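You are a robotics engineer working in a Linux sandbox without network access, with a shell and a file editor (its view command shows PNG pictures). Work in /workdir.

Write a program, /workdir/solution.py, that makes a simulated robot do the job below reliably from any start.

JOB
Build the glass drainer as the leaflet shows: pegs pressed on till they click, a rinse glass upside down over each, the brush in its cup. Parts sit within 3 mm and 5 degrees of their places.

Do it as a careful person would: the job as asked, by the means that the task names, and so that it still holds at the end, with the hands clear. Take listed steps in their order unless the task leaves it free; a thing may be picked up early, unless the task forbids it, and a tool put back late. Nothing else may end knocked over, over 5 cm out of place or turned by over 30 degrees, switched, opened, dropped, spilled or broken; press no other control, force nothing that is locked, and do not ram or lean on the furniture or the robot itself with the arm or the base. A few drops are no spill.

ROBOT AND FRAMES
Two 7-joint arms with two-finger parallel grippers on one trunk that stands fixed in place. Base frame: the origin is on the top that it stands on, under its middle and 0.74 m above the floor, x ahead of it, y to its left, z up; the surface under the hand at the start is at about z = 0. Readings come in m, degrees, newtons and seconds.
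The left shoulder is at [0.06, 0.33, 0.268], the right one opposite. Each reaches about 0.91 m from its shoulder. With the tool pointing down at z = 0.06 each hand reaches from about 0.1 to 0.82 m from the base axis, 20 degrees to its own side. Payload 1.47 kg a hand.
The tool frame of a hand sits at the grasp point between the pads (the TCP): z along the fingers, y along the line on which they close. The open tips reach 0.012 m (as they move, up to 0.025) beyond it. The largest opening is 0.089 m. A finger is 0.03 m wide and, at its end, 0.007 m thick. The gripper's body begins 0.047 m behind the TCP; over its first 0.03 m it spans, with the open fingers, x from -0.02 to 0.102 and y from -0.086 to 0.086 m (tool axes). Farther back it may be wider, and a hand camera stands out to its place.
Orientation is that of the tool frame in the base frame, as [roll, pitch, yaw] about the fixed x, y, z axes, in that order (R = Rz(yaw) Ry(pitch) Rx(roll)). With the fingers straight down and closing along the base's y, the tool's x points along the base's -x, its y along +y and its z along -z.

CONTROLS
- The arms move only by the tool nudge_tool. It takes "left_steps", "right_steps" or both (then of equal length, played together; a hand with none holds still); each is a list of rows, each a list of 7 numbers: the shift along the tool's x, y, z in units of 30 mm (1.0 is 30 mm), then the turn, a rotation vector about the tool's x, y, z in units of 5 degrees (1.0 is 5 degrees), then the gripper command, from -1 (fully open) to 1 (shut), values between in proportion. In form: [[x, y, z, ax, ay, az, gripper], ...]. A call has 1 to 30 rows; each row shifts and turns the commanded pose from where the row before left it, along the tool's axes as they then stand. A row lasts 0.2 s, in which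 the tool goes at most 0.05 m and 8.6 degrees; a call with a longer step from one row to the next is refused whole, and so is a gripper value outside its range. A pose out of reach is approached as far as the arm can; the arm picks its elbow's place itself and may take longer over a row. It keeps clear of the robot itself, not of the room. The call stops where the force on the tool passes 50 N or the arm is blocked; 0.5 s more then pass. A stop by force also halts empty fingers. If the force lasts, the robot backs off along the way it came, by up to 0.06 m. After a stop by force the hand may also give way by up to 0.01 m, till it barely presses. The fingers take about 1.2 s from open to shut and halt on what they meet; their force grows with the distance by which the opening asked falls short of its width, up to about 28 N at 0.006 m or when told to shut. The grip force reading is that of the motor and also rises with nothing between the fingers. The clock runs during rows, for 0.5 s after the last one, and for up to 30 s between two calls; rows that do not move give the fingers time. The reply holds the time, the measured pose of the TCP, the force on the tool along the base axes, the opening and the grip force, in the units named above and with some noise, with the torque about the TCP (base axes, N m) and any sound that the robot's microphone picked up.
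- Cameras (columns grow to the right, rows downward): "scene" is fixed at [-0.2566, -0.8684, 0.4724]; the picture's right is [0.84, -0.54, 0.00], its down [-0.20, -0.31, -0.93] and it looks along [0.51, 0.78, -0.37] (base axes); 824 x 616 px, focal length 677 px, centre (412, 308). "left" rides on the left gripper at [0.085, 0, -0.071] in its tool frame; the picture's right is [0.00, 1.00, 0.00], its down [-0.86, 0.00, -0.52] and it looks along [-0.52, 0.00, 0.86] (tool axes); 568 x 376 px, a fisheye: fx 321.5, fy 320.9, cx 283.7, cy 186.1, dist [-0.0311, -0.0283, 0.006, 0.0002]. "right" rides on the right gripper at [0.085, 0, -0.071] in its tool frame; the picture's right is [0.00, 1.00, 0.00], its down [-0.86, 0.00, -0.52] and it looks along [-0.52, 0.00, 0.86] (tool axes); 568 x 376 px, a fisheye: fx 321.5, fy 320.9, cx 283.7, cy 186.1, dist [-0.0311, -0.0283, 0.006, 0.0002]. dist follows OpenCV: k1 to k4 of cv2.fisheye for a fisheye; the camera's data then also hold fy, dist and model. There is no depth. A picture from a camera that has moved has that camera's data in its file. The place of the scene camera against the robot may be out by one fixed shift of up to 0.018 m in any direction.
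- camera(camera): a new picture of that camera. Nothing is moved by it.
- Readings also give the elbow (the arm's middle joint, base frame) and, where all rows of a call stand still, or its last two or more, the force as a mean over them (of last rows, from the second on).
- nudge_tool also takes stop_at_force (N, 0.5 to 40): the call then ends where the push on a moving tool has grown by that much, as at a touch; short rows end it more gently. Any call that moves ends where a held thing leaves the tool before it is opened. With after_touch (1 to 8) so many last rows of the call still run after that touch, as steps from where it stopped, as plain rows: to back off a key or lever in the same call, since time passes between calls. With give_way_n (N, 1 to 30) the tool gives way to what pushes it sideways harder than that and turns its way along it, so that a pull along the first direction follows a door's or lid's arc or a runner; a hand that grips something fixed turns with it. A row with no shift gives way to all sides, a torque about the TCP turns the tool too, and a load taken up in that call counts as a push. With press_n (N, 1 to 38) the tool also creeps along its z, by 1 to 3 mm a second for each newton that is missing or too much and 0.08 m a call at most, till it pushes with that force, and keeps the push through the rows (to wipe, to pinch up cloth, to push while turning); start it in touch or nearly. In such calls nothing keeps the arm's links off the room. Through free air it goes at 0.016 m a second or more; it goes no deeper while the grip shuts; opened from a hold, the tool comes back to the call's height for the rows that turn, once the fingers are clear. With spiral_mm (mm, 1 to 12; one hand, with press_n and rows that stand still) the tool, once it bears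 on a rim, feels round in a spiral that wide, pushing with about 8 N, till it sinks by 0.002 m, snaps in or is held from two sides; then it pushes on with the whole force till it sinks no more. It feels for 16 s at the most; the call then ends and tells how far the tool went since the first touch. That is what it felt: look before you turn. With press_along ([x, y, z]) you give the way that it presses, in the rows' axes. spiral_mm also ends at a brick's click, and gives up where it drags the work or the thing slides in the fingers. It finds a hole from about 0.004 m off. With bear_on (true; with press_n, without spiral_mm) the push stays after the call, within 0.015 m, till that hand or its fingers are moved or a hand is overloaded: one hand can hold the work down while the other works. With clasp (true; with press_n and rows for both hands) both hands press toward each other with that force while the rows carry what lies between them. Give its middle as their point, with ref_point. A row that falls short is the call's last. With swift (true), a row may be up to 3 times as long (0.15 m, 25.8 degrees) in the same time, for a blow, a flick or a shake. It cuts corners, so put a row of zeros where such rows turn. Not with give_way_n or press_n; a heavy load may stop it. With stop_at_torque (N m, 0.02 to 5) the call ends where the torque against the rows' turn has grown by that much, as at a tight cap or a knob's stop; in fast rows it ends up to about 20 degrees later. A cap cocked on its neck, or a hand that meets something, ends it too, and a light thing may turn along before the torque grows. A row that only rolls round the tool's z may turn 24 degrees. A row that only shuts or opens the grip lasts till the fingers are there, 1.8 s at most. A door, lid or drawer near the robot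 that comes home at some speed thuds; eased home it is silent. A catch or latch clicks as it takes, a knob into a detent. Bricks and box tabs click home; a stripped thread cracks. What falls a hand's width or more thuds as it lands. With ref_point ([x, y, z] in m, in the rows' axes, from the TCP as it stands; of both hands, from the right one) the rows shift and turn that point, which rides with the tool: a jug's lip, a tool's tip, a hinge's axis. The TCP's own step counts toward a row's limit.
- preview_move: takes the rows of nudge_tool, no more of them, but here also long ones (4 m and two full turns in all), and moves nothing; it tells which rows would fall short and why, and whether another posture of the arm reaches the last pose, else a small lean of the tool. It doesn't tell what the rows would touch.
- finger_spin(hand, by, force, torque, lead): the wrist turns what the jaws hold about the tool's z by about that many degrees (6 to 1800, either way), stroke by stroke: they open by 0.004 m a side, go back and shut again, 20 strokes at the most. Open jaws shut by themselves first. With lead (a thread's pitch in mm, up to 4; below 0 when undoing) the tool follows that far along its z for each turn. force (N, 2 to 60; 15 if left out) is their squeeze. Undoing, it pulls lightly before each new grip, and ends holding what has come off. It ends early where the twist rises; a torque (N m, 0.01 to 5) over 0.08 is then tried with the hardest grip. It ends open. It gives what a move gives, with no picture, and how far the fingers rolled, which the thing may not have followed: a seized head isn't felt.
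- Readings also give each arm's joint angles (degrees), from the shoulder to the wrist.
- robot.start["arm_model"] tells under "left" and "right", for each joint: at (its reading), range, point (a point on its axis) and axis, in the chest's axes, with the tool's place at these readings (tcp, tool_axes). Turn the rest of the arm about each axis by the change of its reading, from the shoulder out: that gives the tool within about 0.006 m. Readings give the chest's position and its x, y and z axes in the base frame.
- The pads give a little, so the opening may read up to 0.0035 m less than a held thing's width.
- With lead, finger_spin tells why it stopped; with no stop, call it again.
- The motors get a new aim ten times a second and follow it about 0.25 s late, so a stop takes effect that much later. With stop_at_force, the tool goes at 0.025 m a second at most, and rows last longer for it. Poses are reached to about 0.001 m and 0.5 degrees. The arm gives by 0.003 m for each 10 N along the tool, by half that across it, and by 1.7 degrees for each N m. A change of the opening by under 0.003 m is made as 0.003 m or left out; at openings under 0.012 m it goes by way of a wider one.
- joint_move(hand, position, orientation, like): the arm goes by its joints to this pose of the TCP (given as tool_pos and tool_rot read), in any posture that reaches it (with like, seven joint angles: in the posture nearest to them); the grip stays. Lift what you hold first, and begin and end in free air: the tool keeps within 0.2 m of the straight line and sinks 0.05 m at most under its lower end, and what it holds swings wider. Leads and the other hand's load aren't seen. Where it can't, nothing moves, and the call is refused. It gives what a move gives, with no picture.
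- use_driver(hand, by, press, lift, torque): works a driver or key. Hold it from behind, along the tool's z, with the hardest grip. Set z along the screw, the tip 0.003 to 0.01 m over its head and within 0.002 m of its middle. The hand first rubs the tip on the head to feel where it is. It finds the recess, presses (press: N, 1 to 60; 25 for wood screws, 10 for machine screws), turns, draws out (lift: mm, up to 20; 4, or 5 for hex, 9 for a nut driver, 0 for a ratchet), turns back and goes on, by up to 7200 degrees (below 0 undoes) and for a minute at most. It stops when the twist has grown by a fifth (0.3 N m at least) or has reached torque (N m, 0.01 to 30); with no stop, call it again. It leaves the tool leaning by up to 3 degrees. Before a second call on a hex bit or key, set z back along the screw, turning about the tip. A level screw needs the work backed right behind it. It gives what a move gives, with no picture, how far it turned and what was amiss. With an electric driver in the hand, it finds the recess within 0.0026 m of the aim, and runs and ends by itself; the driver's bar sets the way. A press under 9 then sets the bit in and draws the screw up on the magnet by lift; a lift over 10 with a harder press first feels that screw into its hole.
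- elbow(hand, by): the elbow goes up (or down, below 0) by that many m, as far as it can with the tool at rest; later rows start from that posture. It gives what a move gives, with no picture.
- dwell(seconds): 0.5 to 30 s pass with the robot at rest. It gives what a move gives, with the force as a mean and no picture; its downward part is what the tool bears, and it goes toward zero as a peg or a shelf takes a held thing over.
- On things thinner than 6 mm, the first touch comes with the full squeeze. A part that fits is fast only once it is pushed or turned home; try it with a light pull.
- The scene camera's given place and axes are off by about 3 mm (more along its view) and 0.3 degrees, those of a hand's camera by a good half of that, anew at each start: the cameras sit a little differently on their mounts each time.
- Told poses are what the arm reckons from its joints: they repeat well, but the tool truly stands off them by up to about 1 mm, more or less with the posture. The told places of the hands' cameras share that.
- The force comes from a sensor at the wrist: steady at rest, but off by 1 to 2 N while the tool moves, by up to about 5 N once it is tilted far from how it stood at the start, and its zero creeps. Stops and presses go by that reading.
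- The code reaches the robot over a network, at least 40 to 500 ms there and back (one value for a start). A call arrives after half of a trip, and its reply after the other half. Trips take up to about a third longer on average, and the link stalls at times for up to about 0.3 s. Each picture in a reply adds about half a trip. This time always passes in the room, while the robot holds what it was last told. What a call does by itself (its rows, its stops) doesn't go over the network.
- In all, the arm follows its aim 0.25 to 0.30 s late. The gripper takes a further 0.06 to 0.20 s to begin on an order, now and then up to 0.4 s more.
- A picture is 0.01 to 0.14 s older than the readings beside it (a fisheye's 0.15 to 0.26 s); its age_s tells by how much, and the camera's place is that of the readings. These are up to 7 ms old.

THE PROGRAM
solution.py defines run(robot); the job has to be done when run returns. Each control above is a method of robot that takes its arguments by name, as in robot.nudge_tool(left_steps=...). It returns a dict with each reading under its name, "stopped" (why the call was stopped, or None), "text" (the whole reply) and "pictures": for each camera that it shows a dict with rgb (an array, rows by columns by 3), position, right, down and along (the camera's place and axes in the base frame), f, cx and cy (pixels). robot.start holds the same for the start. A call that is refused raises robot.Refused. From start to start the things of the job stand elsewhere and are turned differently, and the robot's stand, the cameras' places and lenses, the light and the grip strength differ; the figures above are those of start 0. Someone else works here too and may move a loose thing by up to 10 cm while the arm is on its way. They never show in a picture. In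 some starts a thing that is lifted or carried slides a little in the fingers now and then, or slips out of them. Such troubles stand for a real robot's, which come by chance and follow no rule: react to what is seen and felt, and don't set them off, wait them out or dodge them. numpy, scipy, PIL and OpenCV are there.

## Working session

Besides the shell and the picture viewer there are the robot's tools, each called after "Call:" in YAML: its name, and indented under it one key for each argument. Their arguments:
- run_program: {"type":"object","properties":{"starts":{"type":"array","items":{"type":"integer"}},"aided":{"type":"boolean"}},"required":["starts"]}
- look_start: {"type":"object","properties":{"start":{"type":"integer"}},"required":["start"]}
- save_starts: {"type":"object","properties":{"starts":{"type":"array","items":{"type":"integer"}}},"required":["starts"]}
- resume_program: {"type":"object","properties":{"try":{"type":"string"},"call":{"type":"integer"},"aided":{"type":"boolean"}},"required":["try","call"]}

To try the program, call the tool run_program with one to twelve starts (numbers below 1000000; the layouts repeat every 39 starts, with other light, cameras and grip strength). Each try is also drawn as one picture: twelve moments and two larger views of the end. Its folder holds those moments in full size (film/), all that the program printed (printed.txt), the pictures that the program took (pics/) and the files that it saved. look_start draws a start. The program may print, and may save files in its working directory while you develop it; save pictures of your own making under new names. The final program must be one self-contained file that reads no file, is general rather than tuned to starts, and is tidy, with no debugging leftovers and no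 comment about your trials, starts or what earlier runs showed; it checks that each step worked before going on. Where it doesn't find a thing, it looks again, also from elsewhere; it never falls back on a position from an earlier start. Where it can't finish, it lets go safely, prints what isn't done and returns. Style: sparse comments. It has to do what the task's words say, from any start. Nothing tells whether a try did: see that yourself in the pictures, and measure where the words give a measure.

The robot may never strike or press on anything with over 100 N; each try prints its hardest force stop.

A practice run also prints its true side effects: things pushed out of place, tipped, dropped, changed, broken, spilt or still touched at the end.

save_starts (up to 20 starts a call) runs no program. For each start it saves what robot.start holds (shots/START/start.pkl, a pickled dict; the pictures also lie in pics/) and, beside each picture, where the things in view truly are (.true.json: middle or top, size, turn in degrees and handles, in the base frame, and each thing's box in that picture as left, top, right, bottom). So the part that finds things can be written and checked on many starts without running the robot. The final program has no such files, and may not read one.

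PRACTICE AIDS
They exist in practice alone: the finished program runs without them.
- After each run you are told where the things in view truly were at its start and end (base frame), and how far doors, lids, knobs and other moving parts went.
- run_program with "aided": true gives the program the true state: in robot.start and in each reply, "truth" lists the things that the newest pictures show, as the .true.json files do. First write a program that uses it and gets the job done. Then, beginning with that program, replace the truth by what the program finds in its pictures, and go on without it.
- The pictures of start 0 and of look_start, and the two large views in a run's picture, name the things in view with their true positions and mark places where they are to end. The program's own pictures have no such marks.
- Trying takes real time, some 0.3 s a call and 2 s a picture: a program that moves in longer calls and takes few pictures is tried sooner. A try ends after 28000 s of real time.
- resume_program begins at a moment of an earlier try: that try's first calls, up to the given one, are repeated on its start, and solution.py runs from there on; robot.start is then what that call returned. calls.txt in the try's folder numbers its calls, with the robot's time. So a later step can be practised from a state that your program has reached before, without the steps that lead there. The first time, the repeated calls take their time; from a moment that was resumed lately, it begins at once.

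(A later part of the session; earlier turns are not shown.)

```bash
cd /workdir; cat src/70_fit.py src/75_sight.py
```

```text
# ---------------------------------------------------------------- fitting shapes to pictures

ON_BENCH = np.array([0.02, 0.02, 0, 0, 0, 0.3])
IN_HAND = np.array([0.004, 0.0002, 0.003, 0.003, 0.06, 0.003])
CAMERA_PLAY = np.array([0.0012, 0.0012, 0.0015, 0.002, 0.002, 0.002])


def meet(things, eye, rays, skip=None):
    """For each ray: at what multiple of it the things are first met, and in which colour."""
    at, colour = np.full(len(rays), np.inf), np.full(len(rays), "", "U5")
    for thing in things:
        local, turned = apply(inv(thing.T), eye), rays @ thing.T[:3, :3]
        for piece in SHAPES[thing.kind]:
            if not piece.hole and (thing, piece) != skip:
                new = piece.met(local, turned)
                colour[new < at], at = piece.colour, np.minimum(at, new)
    return at, colour


class Outline:
    """The points of a thing's outline that a view can show, and how far off the picture has them."""

    def __init__(self, view, thing, others, reach=3):
        self.view, self.whole, eye, rows = view, 0, view.eye, []
        local = apply(inv(thing.T), eye)
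        for piece in SHAPES[thing.kind]:
            if piece.hole and thing.seat is not None:
                continue
            points, out = piece.outline(local, 0.014 * norm(local - piece.centre))
            points, out = apply(thing.T, points), out @ thing.T[:3, :3].T
            rays = points - eye + out * 0.009 * norm(points - eye, axis=1)[:, None]
            needed = not piece.hole and piece.colour != "tan"
            keep = np.isinf(meet([thing] * (not piece.hole), eye, rays, (thing, piece))[0])
            self.whole += needed * keep.sum()
            keep &= view.shows(points) & view.shows(eye + rays)
            if keep.any():
                points, out, rays = points[keep], out[keep], rays[keep]
                at, colour = meet([t for t in others if t is not thing], eye, rays)
                uv = view.project(points)
                normals = (view.project(points + 1e-4 * out) - uv) / 1e-4
                offset, strength = view.edges(uv, unit(normals), piece.colour, np.isinf(at), reach)
                keep = (at > 1) & (colour != piece.colour)
                columns = points, out, norm(normals, axis=1), offset, strength, needed & np.isinf(at)
                rows.append(np.column_stack(columns)[keep])
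        rows = np.concatenate(rows or [np.zeros((0, 10))])
        self.points, self.out = rows[:, :3], rows[:, 3:6]
        self.scale, self.offset, self.strength, self.bare = rows[:, 6:].T
        self.matched = (self.strength > 0.4) / (1 + (self.offset / (1.2 + 0.0012 * self.scale)) ** 2)

    def slopes(self, frame):
        """Pixels that each point moves outward for each shift along and turn about the frame's axes."""
        out = self.out @ frame[:3, :3]
        return np.hstack([out, np.cross(apply(inv(frame), self.points), out)]) * self.scale[:, None]


class Group:
    """Things that move as one, by about this much along and about a frame's axes."""

    def __init__(self, things, frame=None, play=ON_BENCH):
        self.things, self.frame, self.play = things, frame, play
        if frame is None:
            self.frame, self.play = pose(things[0].middle), play * (1, 1, 1, 1, 1, things[0].has_heading)


def screw(values):
    return pose(values[:3]) @ spin(values[3:])


def fit(groups, views, others, reaches=(10, 6, 4, 3), cameras=()):
    """Moves the groups, and the given cameras on their mounts, until the outlines lie on the pictures' edges."""
    play = np.array([group.play for group in groups] + [CAMERA_PLAY] * len(cameras))
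    total = np.zeros(play.shape)
    for i, camera in enumerate(cameras, len(groups)):
        total[i] = np.concatenate([camera.error[:3, 3], rotvec(camera.error)]) / CAMERA_PLAY
    total = total.ravel()
    for reach in reaches:
        rows, offsets, weights, spreads = [np.zeros((0, play.size))], [], [], []
        for (i, group), view in itertools.product(enumerate(groups), views):
            for thing in group.things:
                outline = Outline(view, thing, others, reach)
                row = np.zeros((len(outline.points), *play.shape))
                row[:, i] = outline.slopes(group.frame)
                if view.camera in cameras:
                    row[:, len(groups) + cameras.index(view.camera)] = -outline.slopes(view.T)
                rows.append((row * play).reshape(-1, play.size))
                offsets += list(outline.offset)
                weights += list(outline.strength * (outline.strength > 0.3))
                spreads += list(np.hypot(0.8, 0.0005 * outline.scale))
        J, offsets, weights, spreads = np.concatenate(rows), np.array(offsets), np.array(weights), np.array(spreads)
        step = np.zeros(play.size)
        for width in (reach, reach / 2, 1.5, 1.5, 1.5):
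            w = 0.2 * weights / spreads ** 2 / (1 + ((offsets - J @ step) / (max(width, 1.5) * spreads)) ** 2) ** 2
            step = np.linalg.solve(J.T * w @ J + np.eye(play.size), J.T * w @ offsets - total)
        total += step
        moves = [screw(values) for values in step.reshape(-1, 6) * play]
        for group, move in zip(groups, moves):
            for thing in group.things:
                thing.T = group.frame @ move @ inv(group.frame) @ thing.T
        for camera, move in zip(cameras, moves[len(groups):]):
            camera.error = camera.error @ move


def filling(view, thing, others):
    """The share of a thing's body that a view can show, and the share of that which has its colour."""
    colour = SHAPES[thing.kind][0].colour
    pieces = [piece for piece in SHAPES[thing.kind] if not piece.hole and piece.colour == colour]
    points = apply(thing.T, np.concatenate([piece.inner for piece in pieces]))
    shown = view.shows(points)
    shown[shown] = meet([t for t in others if t is not thing], view.eye, points[shown] - view.eye)[0] > 1
    own = sample(view.colours[colour], view.project(points))
    return shown.mean(), (own * shown).sum() / max(shown.sum(), 1)


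def agreement(views, things, others):
    """The share of the things' outlines that lies on the pictures' edges; None where too little shows."""
    matched = np.concatenate([Outline(view, thing, others).matched for view in views for thing in things])
    return matched.mean() if len(matched) >= 25 else None


# ---------------------------------------------------------------- finding things

KINDS = {"teal": ["pan"], "cream": ["base"], "green": ["glass"], "pale": ["peg", "brush"]}
GIRTH = {"pan": (0.012, 0.06), "base": (0.025, 0.075), "peg": (0.008, 0.028), "brush": (0.009, 0.028), "glass": (0.012, 0.045)}
FAR = 0.8


def plane_poses(guesses):
    return pose(guesses * (1, 1, 0)) @ turn(2, guesses[:, 2])


class Finder:
    """Keeps the world's list of things in line with the pictures."""

    def __init__(self, world):
        self.world, self.views, self.rng = world, [], np.random.default_rng(0)
        self.evidences = {}

    def evidence(self, view, thing):
        """How much of a thing's outline a view bears out (0 to 1); below 0 where it speaks against the thing."""
        things, eye = self.world.things, view.eye
        shown, filled = filling(view, thing, things)
        if not shown or norm(thing.middle - eye) > FAR:
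            return 0.0
        if shown > 0.35 and filled < 0.4:
            return -1.0
        outline = Outline(view, thing, things)
        due = (outline.bare > 0) & self.world.backs(eye, outline.points - eye)
        share, matched = due.sum() / max(outline.whole, 1), outline.matched[due].sum() / max(due.sum(), 1)
        return share * matched if matched > 0.6 and filled > 0.65 else -0.5 * (share > 0.35)

    def support(self, thing):
        return sum(max(0, self.evidence(v, thing)) * min(1, 0.4 / norm(thing.middle - v.eye)) ** 2 for v in self.views)

    def search(self, score, guesses, spread):
        """The place and heading (x, y, degrees) that scores best, from the guesses on."""
        for shrink in (0.25, 0.1, 0.04):
            best = guesses[np.argsort(score(plane_poses(guesses)))[-25:]]
            guesses = np.repeat(best, 16, 0) + self.rng.normal(size=(400, 3)) * (spread, spread, 60) * shrink
        return plane_poses(guesses)[np.argmax(score(plane_poses(guesses)))]

    def guess(self, view, maps, kind, rest, ray):
        """The thing that best covers the colour met along the ray."""
        T, pieces = resting(kind, rest), [piece for piece in SHAPES[kind] if not piece.hole]
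        centre, spread = apply(T, pieces[0].centre), 0.7 * pieces[0].radius
        T = pose(-centre * (1, 1, 0)) @ T

        def score(poses):
            points = [apply(T, piece.inner) @ poses[:, :3, :3].swapaxes(1, 2) + poses[:, None, :3, 3] for piece in pieces]
            return sum(piece.radius * sample(maps[piece.colour], view.project(p), 0.6).mean(1)
                       for piece, p in zip(pieces, points))

        seed = view.eye + ray * (centre[2] - view.eye[2]) / ray[2]
        return Thing(kind, self.search(score, seed + self.rng.uniform(-1, 1, (1500, 3)) * (spread, spread, 180), spread) @ T)

    def relocate(self, view, things):
        """Searches a view for things that were shifted as one."""
        centre = things[0].middle * (1, 1, 0)
        points = np.concatenate([apply(t.T, piece.inner) for t in things for piece in SHAPES[t.kind] if not piece.hole])
        colours = meet(things, view.eye, points - view.eye)[1]

        def score(poses):
            uv = view.project((points - centre) @ poses[:, :3, :3].swapaxes(1, 2) + poses[:, None, :3, 3])
            return sum(sample(view.colours[colour], uv[:, colours == colour], 0.4).sum(1) for colour in set(colours))

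        shift = self.search(score, centre + self.rng.uniform(-1, 1, (3000, 3)) * (0.13, 0.13, 45), 0.06) @ pose(-centre)
        for thing in things:
            thing.T = shift @ thing.T

    def admit(self, view, guesses):
        """Adds the guess that the pictures bear out best, if any is good enough; it displaces what it overlaps."""
        things, found = self.world.things, []
        for thing in guesses:
            least = 0.1 if thing.kind in ("leaflet", "base", "pan") else 0.4
            fit([Group([thing])], [view], things)
            if self.evidence(view, thing) > least:
                fit([Group([thing])], self.views, things, (8, 4, 3))
                support = self.support(thing) * (1.0 if thing.rest == RESTS[thing.kind][0] else 0.88)
                if support > 0.35 and self.evidence(view, thing) > least:
                    found.append((support, thing))
        if not found:
            return None
        thing = max(found, key=lambda f: f[0])[1]
        things[:] = [t for t in things if t.seat is not None or Solids([thing]).distance(t.middle) > 0] + [thing]
        return thing

    def orient(self, base):
        """Turns the base about if the dark cup is at its other end."""
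        spots = lathe((BASE_TOP + 0.006, 0.01), x=CUP_X)
        ends = np.array([apply(base.T, spots), apply(base.T @ turn(2, 180), spots)])
        lights = [sample(v.light, v.project(ends)).mean(1) for v in self.views if v.shows(ends).all()]
        if sum(cup - far for cup, far in lights) > 0:
            base.T = base.T @ turn(2, 180)
        return bool(lights)

    def find_leaflet(self, view):
        world = self.world
        foot = np.array([(x, y, 0, 1) for x in np.linspace(-0.195, 0.195, 9) for y in (-0.08, 0, 0.08)]).T
        front = np.array([(x, -0.115, 0, 1) for x in np.linspace(-0.2, 0.2, 9)]).T
        sides = np.array([(x, y, 0, 1) for x in (-0.23, 0.23) for y in (-0.085, -0.05, 0, 0.06)]).T
        wood = cv2.blur((world.wood > 0).astype(np.float32), (2, 2))

        def score(poses):
            under, before, beside = (sample(wood, cell_of((poses @ p).swapaxes(1, 2))).mean(1) for p in (foot, front, sides))
            return before + beside - 4 * under

        cells = CELLS[(world.wood == 0) & (depth_in(world.bench_depth == 0) < 0.05) & (depth_in(world.wood == 0) > 0.05)]
        if len(cells):
            guesses = self.rng.choice(cells, 12000) + self.rng.uniform(-180, 180, (12000, 1)) * Z
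            T = self.search(score, guesses, 0.06)
            if score(T[None])[0] > 0.9:
                self.admit(view, [Thing("leaflet", T), Thing("leaflet", T @ turn(2, 180))])

    def discover(self, view):
        """Explains the coloured patches on the bench that no known thing accounts for."""
        eye, rays = view.eye, view.camera.rays @ view.T[:3, :3].T
        span = (eye[2] - 0.02) / np.maximum(-rays[..., 2], 1e-3)
        fresh = (view.free > 0) & (span < FAR) & self.world.backs(eye, rays)

        def strike(things):
            coarse = rays[::3, ::3]
            hit = np.isfinite(meet(things, eye, coarse.reshape(-1, 3))[0]).reshape(coarse.shape[:2])
            hit = np.kron(hit, np.ones((3, 3), np.uint8))[:fresh.shape[0], :fresh.shape[1]]
            fresh[cv2.dilate(hit, disc(7)) > 0] = False

        strike(self.world.things)
        for colour, kinds in KINDS.items():
            tried = np.zeros(fresh.shape, np.uint8)
            for _ in range(8):
                patch = (fresh & (view.colours[colour] > 0.5)).astype(np.uint8)
                depth = cv2.distanceTransform(cv2.morphologyEx(patch, cv2.MORPH_CLOSE, disc(5)), cv2.DIST_L2, 5)
                peaks = (depth >= cv2.dilate(depth, disc(9))) & (depth > 3.5) & (tried == 0)
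                girth = depth * peaks * span / view.camera.focal[0]
                row, column = np.unravel_index(girth.argmax(), girth.shape)
                if girth[row, column] < 0.008:
                    break
                cv2.circle(tried, (int(column), int(row)), int(2 * depth[row, column]), 1, -1)
                maps = {name: np.where(fresh, image, np.maximum(0.6 * view.colours["solid"], 0.6 - view.free))
                        for name, image in view.colours.items()}
                wanted = [kind for kind in kinds if GIRTH[kind][0] < girth[row, column] < GIRTH[kind][1]
                          and not (kind in ("base", "pan") and self.world.all(kind))]
                guesses = [self.guess(view, maps, kind, rest, rays[row, column]) for kind in wanted for rest in RESTS[kind]]
                thing = self.admit(view, guesses)
                if thing:
                    strike([thing])

    def recheck(self, view, thing):
        """Refits a known thing to a view where that is close or finds it shifted; returns the evidence."""
        before, distance = thing.T, norm(thing.middle - view.eye)
        if distance > FAR or filling(view, thing, self.world.things)[0] < 0.15:
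            return 0.0
        held = self.evidence(view, thing)
        fit([Group([thing])], [view], self.world.things)
        evidence = self.evidence(view, thing)
        if evidence < 0.3 or distance > 0.25 and evidence < held + 0.25:
            thing.T, evidence = before, held
        return evidence

    def flip(self, glass):
        """Turns a standing glass over if the pictures speak for that."""
        before, held = glass.T, self.support(glass)
        glass.T = resting("glass", 180 - glass.rest, glass.middle)
        fit([Group([glass])], self.views, self.world.things, (6, 4, 3))
        if self.support(glass) < held * (1.2 if glass.rest else 1.0):
            glass.T = before

    def digest(self, view):
        world = self.world
        self.views.append(view)
        world.absorb(view)
        world.update()
        built = world.assembly if len(world.assembly) > 1 else []
        self.evidences = {thing: self.recheck(view, thing) for thing in world.things if thing not in built}
        doubted = {thing: evidence for thing, evidence in self.evidences.items() if evidence < 0}
        world.things = [thing for thing in world.things if thing not in doubted]
        if not world.all("leaflet"):
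            self.find_leaflet(view)
        self.discover(view)
        for thing, evidence in doubted.items():
            if evidence > -1 and all(norm(thing.middle - t.middle) > 2 * SHAPES[t.kind][0].radius for t in world.all(thing.kind)):
                world.things.append(thing)
        for glass in world.all("glass"):
            if self.evidences.get(glass) and glass.rest in (0, 180) and glass.middle[2] < 0.04:
                self.flip(glass)
        for base in [] if built else world.all("base"):
            self.orient(base)
        world.update()

    def calibrate(self):
        """Fits all things and the cameras' places on their mounts to the pictures of a scene at rest."""
        cameras = list(dict.fromkeys(view.camera for view in self.views))
        fit([Group([thing]) for thing in self.world.things], self.views, self.world.things, (8, 4, 3), cameras)


# ---------------------------------------------------------------- looking

KIT = {"leaflet": 1, "base": 1, **{kind: len(seats) for kind, seats in SEATS.items()}}
VANTAGES = np.array([turn(2, bearing) @ turn(0, slant) @ DOWN @ turn(2, roll)
                     for slant in (8, 25, 42) for bearing in range(0, 360, 30) for roll in range(0, 360, 45)])
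WIDE = (24, 14, 8, 4, 3)
OFF_PLACE = 0.0025


class Sight:
    def __init__(self, body):
        self.body, self.world, self.finder = body, body.world, Finder(body.world)

    def missing(self):
        kinds = [thing.kind for thing in self.world.things]
        return [kind for kind, count in KIT.items() if kinds.count(kind) < count]

    def touched(self):
        self.finder.views = []

    def snap(self, hand, picture=None):
        view = self.body.view(hand, picture or self.body.picture(hand))
        self.finder.digest(view)
        return view

    def look(self, target, distance, hands=HANDS, unlike=()):
        """A picture of the target from the easiest place that differs from the given views, or None."""
        body, found = self.body, []
        cameras = np.concatenate([pose(target) @ VANTAGES @ pose(-distance * s * Z) @ turn(0, -6) for s in (1, 1.35)])
        T, eyes = cameras @ inv(MOUNT), cameras[:, :3, 3]
        costs = 2 * (1 + T[:, 2, 2]) + 0.5 * (np.arange(len(T)) >= len(VANTAGES)) + 15 * np.maximum(0, 0.15 - T[:, 0, 3])
        for view in unlike:
            costs += 4 * np.exp(30 * (unit(eyes - target) @ unit(view.eye - target) - 1))
        tall = Solids(FIXTURES + self.world.all("leaflet"))
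        costs += 6 * (tall.distance(np.linspace(target + 0.02 * Z, eyes, 14)[1:]).min(0) < 0.015)
        for hand in hands:
            space = body.space(hand, alone=True)
            found += [(r.cost, hand, r) for r in reaches(space, T, 0 * Z, costs, body.joints(hand), 2)]
        for _, hand, reach in sorted(found, key=lambda f: f[0]):
            try:
                body.travel(hand, reach.q)
            except Mishap:
                continue
            return self.snap(hand)
        return None

    def explore(self, near=None):
        """Looks again and again where the bench is least known, and yields after each picture."""
        world, tried = self.world, np.zeros(CELLS.shape[:2])
        weight = 1 if near is None else 1 + 6 * np.exp(-norm((CELLS - near)[..., :2], axis=2) / 0.15)
        for _ in range(24):
            need = world.unexplored() * 0.4 ** tried
            coarse, fine = (cv2.GaussianBlur(need, (0, 0), sigma) for sigma in (8, 3))
            need = coarse * weight * (coarse > 0.14)
            if not need.any() and self.missing():
                need = fine * weight * (fine > 0.1)
            if not need.any():
                return
            target = CELLS.reshape(-1, 3)[need.argmax()]
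            tried += norm(CELLS - target, axis=2) < (0.17 if coarse.max() > 0.14 else 0.1)
            if self.look(target, 0.46, unlike=[view for view in self.finder.views if view.shows(target)]):
                yield

    def begin(self):
        body = self.body
        for hand in HANDS:
            self.snap(hand, body.robot.start["pictures"][hand])
        for hand in HANDS:
            T = body.pose(hand)
            body.slide(hand, pose(max(0.0, 0.36 - T[2, 3]) * Z) @ T)
            self.snap(hand)
        self.finder.calibrate()
        for _ in self.explore():
            self.finder.calibrate()
        views = []
        for hand in HANDS:
            for base in self.world.all("base"):
                views += filter(None, [self.look(base.middle, 0.24, [hand], views)])
                self.finder.calibrate()

    def search(self, near=None):
        """Looks over the bench afresh until nothing is missing, first near the given place."""
        self.touched()
        self.world.clear[:] = 0
        for _ in self.explore(near):
            if not self.missing():
                break

    def confirm(self, hand, thing):
        self.snap(hand)
        if self.finder.evidences.get(thing, 0) < 0 or thing not in self.world.things:
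            raise Mishap(f"the {thing.kind} is not where it was")

    def check_hold(self, hand):
        """Sees how the part sits in the fingers now; returns the view of all else."""
        body, hold, picture = self.body, self.body.holds[hand], self.body.picture(hand)
        view, tool, thing = body.view(hand, picture, mask_load=False), body.pose(hand), hold.thing
        best, seen = 0.5, hold.G
        for reaches in ((6, 4, 3), WIDE):
            thing.T = tool @ inv(hold.G)
            fit([Group([thing], tool, IN_HAND)], [view], self.world.things, reaches)
            match = agreement([view], [thing], self.world.things) or 0
            if match > best:
                best, seen = match + 0.1, inv(thing.T) @ tool
        # A small shift is as likely the camera's error as a slide.
        shift = norm(load_balls(thing.kind, seen) - body.load(hand), axis=1).max()
        hold.G = inv(between(inv(hold.G), inv(seen), np.interp(shift, (0.002, 0.004), (0.5, 1))))
        return body.view(hand, picture)

    def check_base(self, view):
        """Refines the base's place by a view from above a seat."""
        world = self.world
        for play, reaches in ((ON_BENCH / (20, 20, 1, 1, 1, 50), (4, 3)), (ON_BENCH, WIDE)):
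            fit([Group(world.assembly, play=play)], [view], world.things, reaches)
            match = agreement([view], world.assembly, world.things)
            if match is None or match > 0.5:
                return
        raise Mishap("the base is not where it was")

    def check_parts(self, views):
        """Strikes out the parts that are not on the base; a glass that is off its place counts as loose."""
        things = self.world.things
        for part in self.world.assembly[1:]:
            fills = [filled for shown, filled in (filling(view, part, things) for view in views) if shown > 0.35]
            if len(fills) > 1 and max(fills) < 0.25:
                things.remove(part)
            elif len(fills) > 1 and part.kind == "glass":
                seated = part.T
                fit([Group([part], play=ON_BENCH / 2)], views, things)
                if gap(part.T, seated)[0] > OFF_PLACE and (agreement(views, [part], things) or 0) > 0.6:
                    part.seat = None
                else:
                    part.T = seated

    def inspect(self, near=None):
        """Finds the base anew in close views and checks what is on it."""
        world = self.world
        self.touched()
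        for _ in range(3):
            views = []
            for _ in range(2):
                for base in world.all("base"):
                    target = base.middle if near is None else (base.middle + near.middle) / 2
                    views += filter(None, [self.look(target, 0.25, unlike=views)])
            if not world.all("base"):
                break
            if views:
                fit([Group(world.assembly)], views, world.things, WIDE)
                if (agreement(views, world.assembly, world.things) or 0) > 0.5:
                    return self.check_parts(views)
            view = self.look(world.base.middle, 0.4)
            if view and world.all("base"):
                self.finder.relocate(view, world.assembly)
        raise Mishap("the base is not where it was")
```

```bash
cd /workdir; cat src/80_job.py dev/hook_log.py
```

```text
# ---------------------------------------------------------------- the job

PATIENCE = 12


class Job:
    def __init__(self, robot):
        self.body = Body(robot)
        self.world, self.planner = self.body.world, Planner(self.body.world)
        self.sight, self.base_touched = Sight(self.body), False

    def fits(self, hand, T, planned, opening, skip):
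        """Whether a corrected pose is still near the planned one, with room for the hand."""
        distance, angle = gap(T, planned)
        return distance < 0.015 and angle < 12 and Space(self.world, hand, opening, skip=skip).hand_room(T[None])[0] > 0.001

    def clasp(self, hand, thing, G, width):
        body = self.body
        self.sight.touched()
        body.fingers(hand, 0.0)
        if abs(body.opening(hand) + 0.0015 - width) > 0.005:
            raise Mishap(f"the {hand} fingers did not close on the {thing.kind}")
        body.holds[hand] = Hold(thing, G, width)

    def take(self, way):
        body, thing, hand, grip = self.body, way.thing, way.hand, way.grip
        planned, back = thing.T, way.pick.hover[:3, 3] - way.pick.T[:3, 3]
        body.fingers(hand, grip.opening)
        body.travel(hand, way.pick.q_hover, way.pick.q)
        for start, end in ((1, 0.55), (0.55, 0)):
            self.sight.confirm(hand, thing)
            T = thing.T @ inv(planned) @ way.pick.T
            if not self.fits(hand, T, way.pick.T, grip.opening, [thing, *self.planner.under(thing.kind, thing.T)]):
                raise Mishap(f"the {thing.kind} cannot be taken as planned")
            body.exits[hand] = pose(back) @ T
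            if not end:
                self.world.things.remove(thing)
                body.loss = thing.middle
            body.move(hand, pose(start * back) @ T, pose(end * back) @ T, stop_at_force=6)
        self.clasp(hand, thing, grip.T, grip.width)
        body.move(hand, pose(0.015 * Z) @ T, body.exits[hand])
        body.exits[hand] = None

    def height(self, hand, T):
        return self.body.pose(hand)[2, 3] - T[2, 3]

    def lower(self, hand, T):
        """Lowers a held part toward the tool pose T until it bears."""
        body = self.body
        body.exits[hand] = pose(self.height(hand, T) * Z) @ T
        self.sight.touched()
        body.move(hand, body.exits[hand])
        for height, pace, force in ((0.032, 0.01, 4), (0.004, 0.01, 4), (-0.004, 0.001, 3)):
            if body.slide(hand, pose(height * Z) @ T, pace=pace, stop_at_force=force):
                break

    def insert(self, hand, T, clicks):
        """Lowers a held part onto its seat and presses where it has to; returns whether it is home."""
        body, snaps = self.body, self.body.snaps
        presses = [dict(press_n=30, spiral_mm=4), dict(press_n=38, spiral_mm=4)]
        if not clicks:
            presses = [dict(press_n=7), dict(press_n=8, spiral_mm=4)]
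        self.lower(hand, T)
        for press in presses:
            if body.snaps == snaps if clicks else self.height(hand, T) > 0.003:
                rows = [np.eye(4)] * (3 if "spiral_mm" in press else 15)
                body.nudge(hand, rows, press_along=(-T[2, :3]).tolist(), **press)
        if clicks:
            return body.snaps > snaps or self.height(hand, T) < 0.001
        return self.height(hand, T) < 0.003

    def let_go(self, hand):
        hold, self.body.holds[hand] = self.body.holds[hand], None
        self.body.fingers(hand, release_opening(hold.width))

    def release(self, hand, T, seat=None):
        thing = self.body.holds[hand].thing
        thing.T, thing.seat = T, seat
        self.world.things.append(thing)
        self.let_go(hand)
        self.body.withdraw(hand)

    def set_down(self, hand, put, T):
        """Sets a held part down on the bench by a reach that leaves it at the pose T."""
        body, hold = self.body, self.body.holds[hand]
        part = put.T @ inv(hold.G)
        body.travel(hand, put.q_hover, put.q)
        self.sight.finder.digest(self.sight.check_hold(hand))
        if not self.fits(hand, part @ hold.G, put.T, release_opening(hold.width), []):
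            raise Mishap(f"the {hold.thing.kind} cannot be set down as planned")
        self.lower(hand, part @ hold.G)
        if self.height(hand, part @ hold.G) > 0.012:
            body.fail(hand, f"met something under the {hold.thing.kind}")
        self.release(hand, T)
        body.loss = hold.thing.middle
        self.sight.snap(hand)

    def hand_over(self, giver, grip):
        body, taker, hold = self.body, other(giver), self.body.holds[giver]
        meetings = self.planner.meetings(hold.thing, giver, hold.G, hold.width, grip)
        if not meetings:
            raise Mishap("the hands find no place to meet")
        give, take = meetings[0]
        G = hold.G @ inv(give.T) @ take.T
        body.travel(giver, give.q)
        body.fingers(taker, grip.opening)
        body.travel(taker, take.q_hover, take.q)
        self.sight.check_hold(giver)
        T = body.pose(giver) @ inv(hold.G) @ G
        distance, angle = gap(T, take.T)
        if distance > 0.015 or angle > 15:
            raise Mishap(f"the {hold.thing.kind} has slid too far to be handed over")
        body.exits[taker] = T @ inv(take.T) @ take.hover
        body.move(taker, body.exits[taker], T, stop_at_force=6)
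        self.clasp(taker, hold.thing, G, grip.width)
        body.exits[taker], body.exits[giver] = None, give.hover
        self.let_go(giver)
        body.withdraw(giver)

    def seat(self, hand, seat):
        body, world, hold = self.body, self.world, self.body.holds[hand]
        thing, kind = hold.thing, hold.thing.kind
        puts = world.all("base") and self.planner.placings(thing, hand, hold.G, hold.width, seat, near=body.joints(hand))
        if not puts:
            raise Mishap(f"the {hand} hand cannot bring the {kind} to its place")
        put = puts[0]
        place = inv(world.base.T) @ put.T @ inv(hold.G)
        body.travel(hand, put.q_hover, put.q)
        self.base_touched = True
        for _ in range(3):
            self.sight.check_base(self.sight.check_hold(hand))
            T = world.base.T @ place @ hold.G
            if not self.fits(hand, T, put.T, release_opening(hold.width), self.planner.under(kind, world.base.T @ place)):
                raise Mishap(f"the {kind} cannot be put on as planned")
            if self.insert(hand, T, clicks=kind == "peg"):
                break
            body.withdraw(hand)
        else:
            raise Mishap(f"the {kind} did not go home")
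        self.release(hand, world.base.T @ place, seat)
        body.loss = thing.middle
        self.sight.inspect(thing)
        self.base_touched = False

    def advance(self, kind, seat):
        """Brings one part to its seat, or one stop nearer to it."""
        if "base" in self.sight.missing() or all(thing.seat is not None for thing in self.world.all(kind)):
            self.sight.search()
        way = self.world.all("base") and self.planner.choose(kind, seat)
        if not way:
            self.world.refused.clear()
            self.world.things = [thing for thing in self.world.things if thing.kind != kind or thing.seat is not None]
            raise Mishap(f"no {kind} was found that can be brought to the base")
        self.take(way)
        if way.stop:
            return self.set_down(way.hand, *way.stop)
        if way.second:
            self.hand_over(way.hand, way.second)
        self.seat(other(way.hand) if way.second else way.hand, seat)

    def put_away(self, hand):
        hold, near = self.body.holds[hand], self.body.joints(hand)
        stops = [stop for rest in RESTS[hold.thing.kind]
                 for stop in self.planner.stops(hold.thing, hand, hold.G, hold.width, rest, near=near, count=2)]
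        if not stops:
            raise Mishap(f"there is no room to set the {hold.thing.kind} down")
        self.set_down(hand, *min(stops, key=lambda stop: stop[0].cost))

    def free_hands(self):
        body = self.body
        for hand in HANDS:
            if not body.holds[hand] and body.asked[hand] == 0:
                body.fingers(hand, release_opening(body.opening(hand)))
            body.withdraw(hand)
        for hand in HANDS:
            if body.holds[hand]:
                self.put_away(hand)

    def recover(self):
        body = self.body
        self.free_hands()
        self.sight.touched()
        if body.loss is not None and self.sight.missing():
            self.sight.look(body.loss * (1, 1, 0), 0.3)
        if self.sight.missing():
            self.sight.search(body.loss)
        if self.base_touched:
            self.sight.inspect()
            self.base_touched = False

    def open_seats(self):
        filled = [(thing.kind, thing.seat) for thing in self.world.things]
        return [(kind, seat) for kind in SEATS for seat in range(KIT[kind])[::-1] if (kind, seat) not in filled]

    def build(self):
        """Fills the seats in order; returns the last mishap if it has to give up."""
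        failures, trouble, fewest = 0, None, len(self.open_seats())
        while (self.open_seats() or trouble) and failures < PATIENCE:
            try:
                if trouble:
                    self.recover()
                trouble = None
                for kind, seat in self.open_seats()[:1]:
                    self.advance(kind, seat)
                failures += 0.25
            except Mishap as mishap:
                failures, trouble = failures + 1, mishap
            if len(self.open_seats()) < fewest:
                failures, fewest = 0, len(self.open_seats())
                self.world.refused.clear()
        return trouble

    def let_down(self, hand):
        """Lowers a held part straight down until it bears, and leaves it there."""
        body = self.body
        body.exits[hand] = T = body.pose(hand)
        body.slide(hand, pose(-T[2, 3] * Z) @ T, pace=0.015, stop_at_force=4)
        if body.holds[hand]:
            self.let_go(hand)
        body.withdraw(hand)

    def stand_clear(self):
        body = self.body
        for _ in range(3):
            with suppress(Mishap):
                self.free_hands()
        for hand in HANDS:
            with suppress(Mishap):
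                if body.holds[hand]:
                    self.let_down(hand)
                parts = np.array([(*thing.middle, 0.06) for thing in self.world.assembly]).reshape(-1, 4)
                if ball_gaps(body.balls(hand), parts).min(initial=1) < 0.08:
                    body.park(hand, parts, parts)

    def work(self):
        self.sight.begin()
        trouble = self.build()
        self.stand_clear()
        if self.open_seats():
            left = ", ".join(f"{kind} {KIT[kind] - seat}" for kind, seat in self.open_seats())
            print(f"Not done: {left} ({trouble or 'it would not stay in place'})")
        else:
            print(f"The drainer is built, but not checked: {trouble}" if trouble else "The drainer is built.")


def run(robot):
    Job(robot).work()


# ---- dev only: logging
import pickle, time, traceback, sys, builtins
OUT = open('dev.txt', 'w')
def print(*a, **k):
    builtins.print(*a, file=OUT, flush=True)
    if str(a[0]).startswith(('SEATED', 'MISHAP', 'Not done', 'CRASH', 'The drainer')): builtins.print(*a)
LOG = []
VERBOSE = 1
class Spy:
    def __init__(s, r):
        s.r, s.start, s.Refused, s.n, s.last = r, r.start, r.Refused, 0, r.start
        if not all(h in r.start.get('pictures', {}) for h in HANDS): s.start = {**r.start, 'pictures': {h: r.camera(camera=h)['pictures'][h] for h in HANDS}}
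    def __getattr__(s, name):
        def call(**kw):
            s.n += 1; t = time.time()
            try: out = getattr(s.r, name)(**kw)
            except s.Refused as e:
                s.n -= 1
                print(f'#{s.n} REFUSED', e, {k: np.round(v, 3).tolist() if k != 'hand' else v for k, v in kw.items() if 'steps' not in k}, [s.last.get(h + '_joint angles') for h in HANDS]); raise
            s.last = out if name != 'camera' else {**s.last, **out}
            if name == 'joint_move':
                h = kw['hand']; q = from_reading(h, [kw['like'], out[h + '_joint angles']]); e = link_poses(h, q)[:, 3, :3, 3]
                if norm(e[0] - e[1]) > .03 or abs(q[0] - q[1]).max() > rad(15): print(f'#{s.n} POSTURE OFF', round(norm(e[0] - e[1]), 3), deg(q).round().tolist())
            if name not in ('camera', 'dwell') and (VERBOSE > 1 or VERBOSE and (out['stopped'] or 'heard' in out['text'] or 'press_n' in kw or 'short' in out['text'])):
                h = kw.get('hand') or ('left' if 'left_steps' in kw else 'right')
                opt = {k: v for k, v in kw.items() if k not in ('left_steps', 'right_steps', 'hand', 'position', 'orientation', 'like', 'press_along')}
                txt = [l for l in out['text'].split('\n') if not l.startswith(('left_', 'right_', 'time', 'chest')) and 'joints allow' not in l]
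                txt = [l.split(';')[0].replace('the force on the tool changed by as much as was asked', 'touch') for l in txt]
                fr = sys._getframe(1); who = []
                while fr and len(who) < 8: who.append(fr.f_code.co_name); fr = fr.f_back
                who = [w for w in who if w not in ('nudge', 'slide', 'move', 'walk', 'work', 'run', 'advance', 'command', 'wrapped')][:2]
                print(f"#{s.n} t{out['time']:.0f} {name[:5]} {h[0]} {'<'.join(who)} {opt or ''} p{out[h+'_tool_pos']} F{out[h+'_wrist_force']} w{out[h+'_gripper_width']}", ' '.join(txt)[:300])
            return out
        return call
KIND={'drip pan':'pan','rinse glass':'glass','glass brush':'brush','drying peg':'peg','drainer base':'base','glass drainer leaflet':'leaflet'}
def stack(k=7):
    fr = sys._getframe(2); who = []
    while fr and len(who) < k: who.append(fr.f_code.co_name); fr = fr.f_back
    return [w for w in who if not w.startswith(('w_', 'wrapped'))]
_view = Body.view
def w_view(self, hand, picture, mask_load=True):
    v = _view(self, hand, picture, mask_load)
    if mask_load:
        LOG.append(dict(n=self.robot.n, hand=hand, reply={k: x for k, x in self.reply.items() if k.startswith(HANDS)}, truth=self.robot.last.get('truth'), who=stack(),
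            holds={h: x and (x.thing.kind, x.G, x.width) for h, x in self.holds.items()}, things=[(t.kind, t.T, t.seat) for t in self.world.things],
            cams={h: (c.error, list(c.tones)) for h, c in self.cameras.items()}))
    return v
Body.view = w_view
def err(body, t, frame=None):
    c = [o for o in body.robot.last.get('truth') or [] if KIND.get(o['name']) == t.kind]
    if not c: return ''
    o = min(c, key=lambda o: norm(o['centre'] - t.middle)); d = t.middle - o['centre']
    if frame is not None: d = d @ frame[:3, :3]
    s = 'err%s' % (d * 1000).round(1).tolist()
    if t.kind in ('base', 'pan'): s += ' %.1fdeg' % ((heading(t.T[:3, 0]) - o['yaw'] + 90) % 180 - 90)
    else: s += ' tilt %.0f/%.0f' % (lean(t.T), o['tilt'])
    return s
def around(cls, name, after=None, before=None):
    f = getattr(cls, name)
    def wrapped(self, *a, **k):
        x = before and before(self, *a, **k)
        try: r = f(self, *a, **k)
        except Mishap:
            if after: after(self, x, None, *a, **k)
            raise
        if after: after(self, x, r, *a, **k)
        return r
    setattr(cls, name, wrapped)
def mm(A, B): return '%s %.1fdeg' % (((inv(A) @ B)[:3, 3] * 1000).round(1).tolist(), gap(A, B)[1])
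def listing(b): return ' '.join('%s%s%s' % (t.kind[:2], '' if t.rest == RESTS[t.kind][0] else int(t.rest), str(t.middle[:2].round(3).tolist()).replace(' ', '')) for t in b.world.things if t.seat is None)
around(Sight, 'begin', lambda s, x, r: print('surveyed', len(LOG), listing(s.body), 'missing', s.missing(), [err(s.body, t, t.T) for t in s.world.all('base')]))
around(Sight, 'search', lambda s, x, r, *a: print(f'#{s.body.robot.n} searched', len(LOG) - x, listing(s.body), 'missing', s.missing()), lambda s, *a: len(LOG))
around(Sight, 'confirm', lambda s, x, r, h, t: print(f'  #{s.body.robot.n} confirm', t.kind, 'ev %.2f' % s.finder.evidences.get(t, 9), 'moved %.1f %.1fdeg' % (gap(x, t.T)[0] * 1000, gap(x, t.T)[1]), err(s.body, t)), lambda s, h, t: t.T)
def w_hold(s, x, v, h):
    hold = s.body.holds[h]
    if hold:
        t = Thing(hold.thing.kind, s.body.pose(h) @ inv(hold.G)); t0 = Thing(t.kind, s.body.pose(h) @ inv(x))
        print(f'  #{s.body.robot.n} hold', t.kind, 'moved', mm(pose(apply(inv(x), MIDDLE[t.kind] * Z)), pose(apply(inv(hold.G), MIDDLE[t.kind] * Z), (inv(hold.G) @ x)[:3, :3])), err(s.body, t), 'was', err(s.body, t0))
around(Sight, 'check_hold', w_hold, lambda s, h: s.body.holds[h].G)
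def truth_of(body, t):
    c = [o for o in body.robot.last.get('truth') or [] if KIND.get(o['name']) == t.kind]
    return min(c, key=lambda o: norm(o['centre'] - t.middle)) if c else None
def w_base(s, x, r, v):
    if x is not None and s.world.all('base'):
        B = s.world.base
        print(f'  #{s.body.robot.n} base moved', mm(x, B.T), 'match', np.round(agreement([v], s.world.assembly, s.world.things) or -1, 2), err(s.body, B, B.T))
around(Sight, 'check_base', w_base, lambda s, *a: s.world.base.T)
def w_parts(s, views):
    w = s.world; B = w.base; out = []
    for t in w.assembly:
        if t.kind == 'glass':
            T = t.T; fit([Group([t], play=ON_BENCH / 2)], views, w.things); d = (t.T - T)[:3, 3] @ B.T[:3, :3]; t.T = T
            o, p = truth_of(s.body, t), truth_of(s.body, Thing('peg', B.T @ SEATS['peg'][t.seat]))
            out.append('g%d %s' % (t.seat, (d[:2] * 1000).round(1).tolist()) + (' true %s' % (((np.array(o['centre']) - p['centre']) @ B.T[:3, :3])[:2] * 1000).round(1).tolist() if o and p else ''))
    print(f'  #{s.body.robot.n} inspect match %.2f' % agreement(views, w.assembly, w.things), err(s.body, B, B.T), *out)
    return list(w.assembly)
around(Sight, 'check_parts', lambda s, x, r, v: [print('MISHAP unseated', t.kind, t in s.world.things) for t in x if t not in s.world.assembly], w_parts)
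around(Finder, 'relocate', lambda s, x, r, v, t: print('MISHAP relocated', mm(x, t[0].T)), lambda s, v, t: t[0].T)
around(Job, 'lower', lambda s, x, r, h, T: print('  lowered', round(s.height(h, T) * 1000, 1)))
around(Job, 'insert', lambda s, x, r, h, T, **k: print('  inserted', r, round(s.height(h, T) * 1000, 1)))
around(Job, 'clasp', lambda s, x, r, h, t, *a: print(f'  #{s.body.robot.n} t{s.body.reply["time"]:.0f} clasp', t.kind, s.body.opening(h), s.body.pose(h)[:3, 3].round(3)))
def w_mishap(self, text):
    Exception.__init__(self, text); print('MISHAP', text)
Mishap.__init__ = w_mishap
def dump_world(w, name):
    im = np.dstack([(w.clutter_gap == 0) * 255, np.clip(w.wood, 0, 2) * 60 + (w.wood > 0) * 80, (w.room_depth > 0) * 80 + w.covered * 170]).astype(np.uint8)
    cv2.imwrite(name, cv2.resize(im[::-1], None, fx=2, fy=2, interpolation=0))
def w_advance(self, *a):
    b = self.body
    small = {k: (v.astype(np.float16) if getattr(v, 'dtype', None) == np.float64 and v.shape == CELLS.shape[:2] else v) for k, v in vars(self.world).items() if k in ('wood', 'clear', 'looks', 'known', 'stood')}
    pickle.dump(dict(world=small, things=[vars(t) for t in self.world.things], asked=b.asked, cams={h: (c.error, c.tones) for h, c in b.cameras.items()}), open(f'state_{b.robot.n}.pkl', 'wb'))
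    print(f'== #{b.robot.n} t{b.reply["time"]:.0f} advance', a)
around(Job, 'advance', None, w_advance)
around(Planner, 'choose', lambda s, x, w, *a: w and print('  way', w.hand, w.thing.kind, w.thing.middle.round(3), 'tilt %.0f' % lean(w.pick.T @ DOWN), 'second' if w.second else 'stop %s' % w.stop[1][:2, 3].round(2) if w.stop else '', 'cost %.1f' % w.cost))
def restore(job, name):
    d = pickle.load(open('/workdir/runs/' + name, 'rb')); job.body.asked = d['asked']
    vars(job.world).update({k: v.astype(float) if v.dtype == np.float16 else v for k, v in d['world'].items()})
    def make(v): t = Thing(v['kind'], v['T']); vars(t).update(v); return t
    job.world.things = [make(v) for v in d['things']]; job.world.update()
    for h, c in job.body.cameras.items(): c.error, c.tones = d['cams'][h]
    job.sight.begin = lambda: None
def run(robot):
    job = Job(Spy(robot)); t = time.time()
    try: MAIN(job)
    except Exception: print('CRASH', traceback.format_exc()[-1200:])
    print('SEATED', sum(t.seat is not None for t in job.world.things), 'calls', job.body.robot.n, 'pictures', len(LOG), 'wall %.0f cpu %.0f' % (time.time() - t, time.process_time()))
    pickle.dump(LOG, open('log.pkl', 'wb')); dump_world(job.world, 'world.png')
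MAIN = Job.work
```

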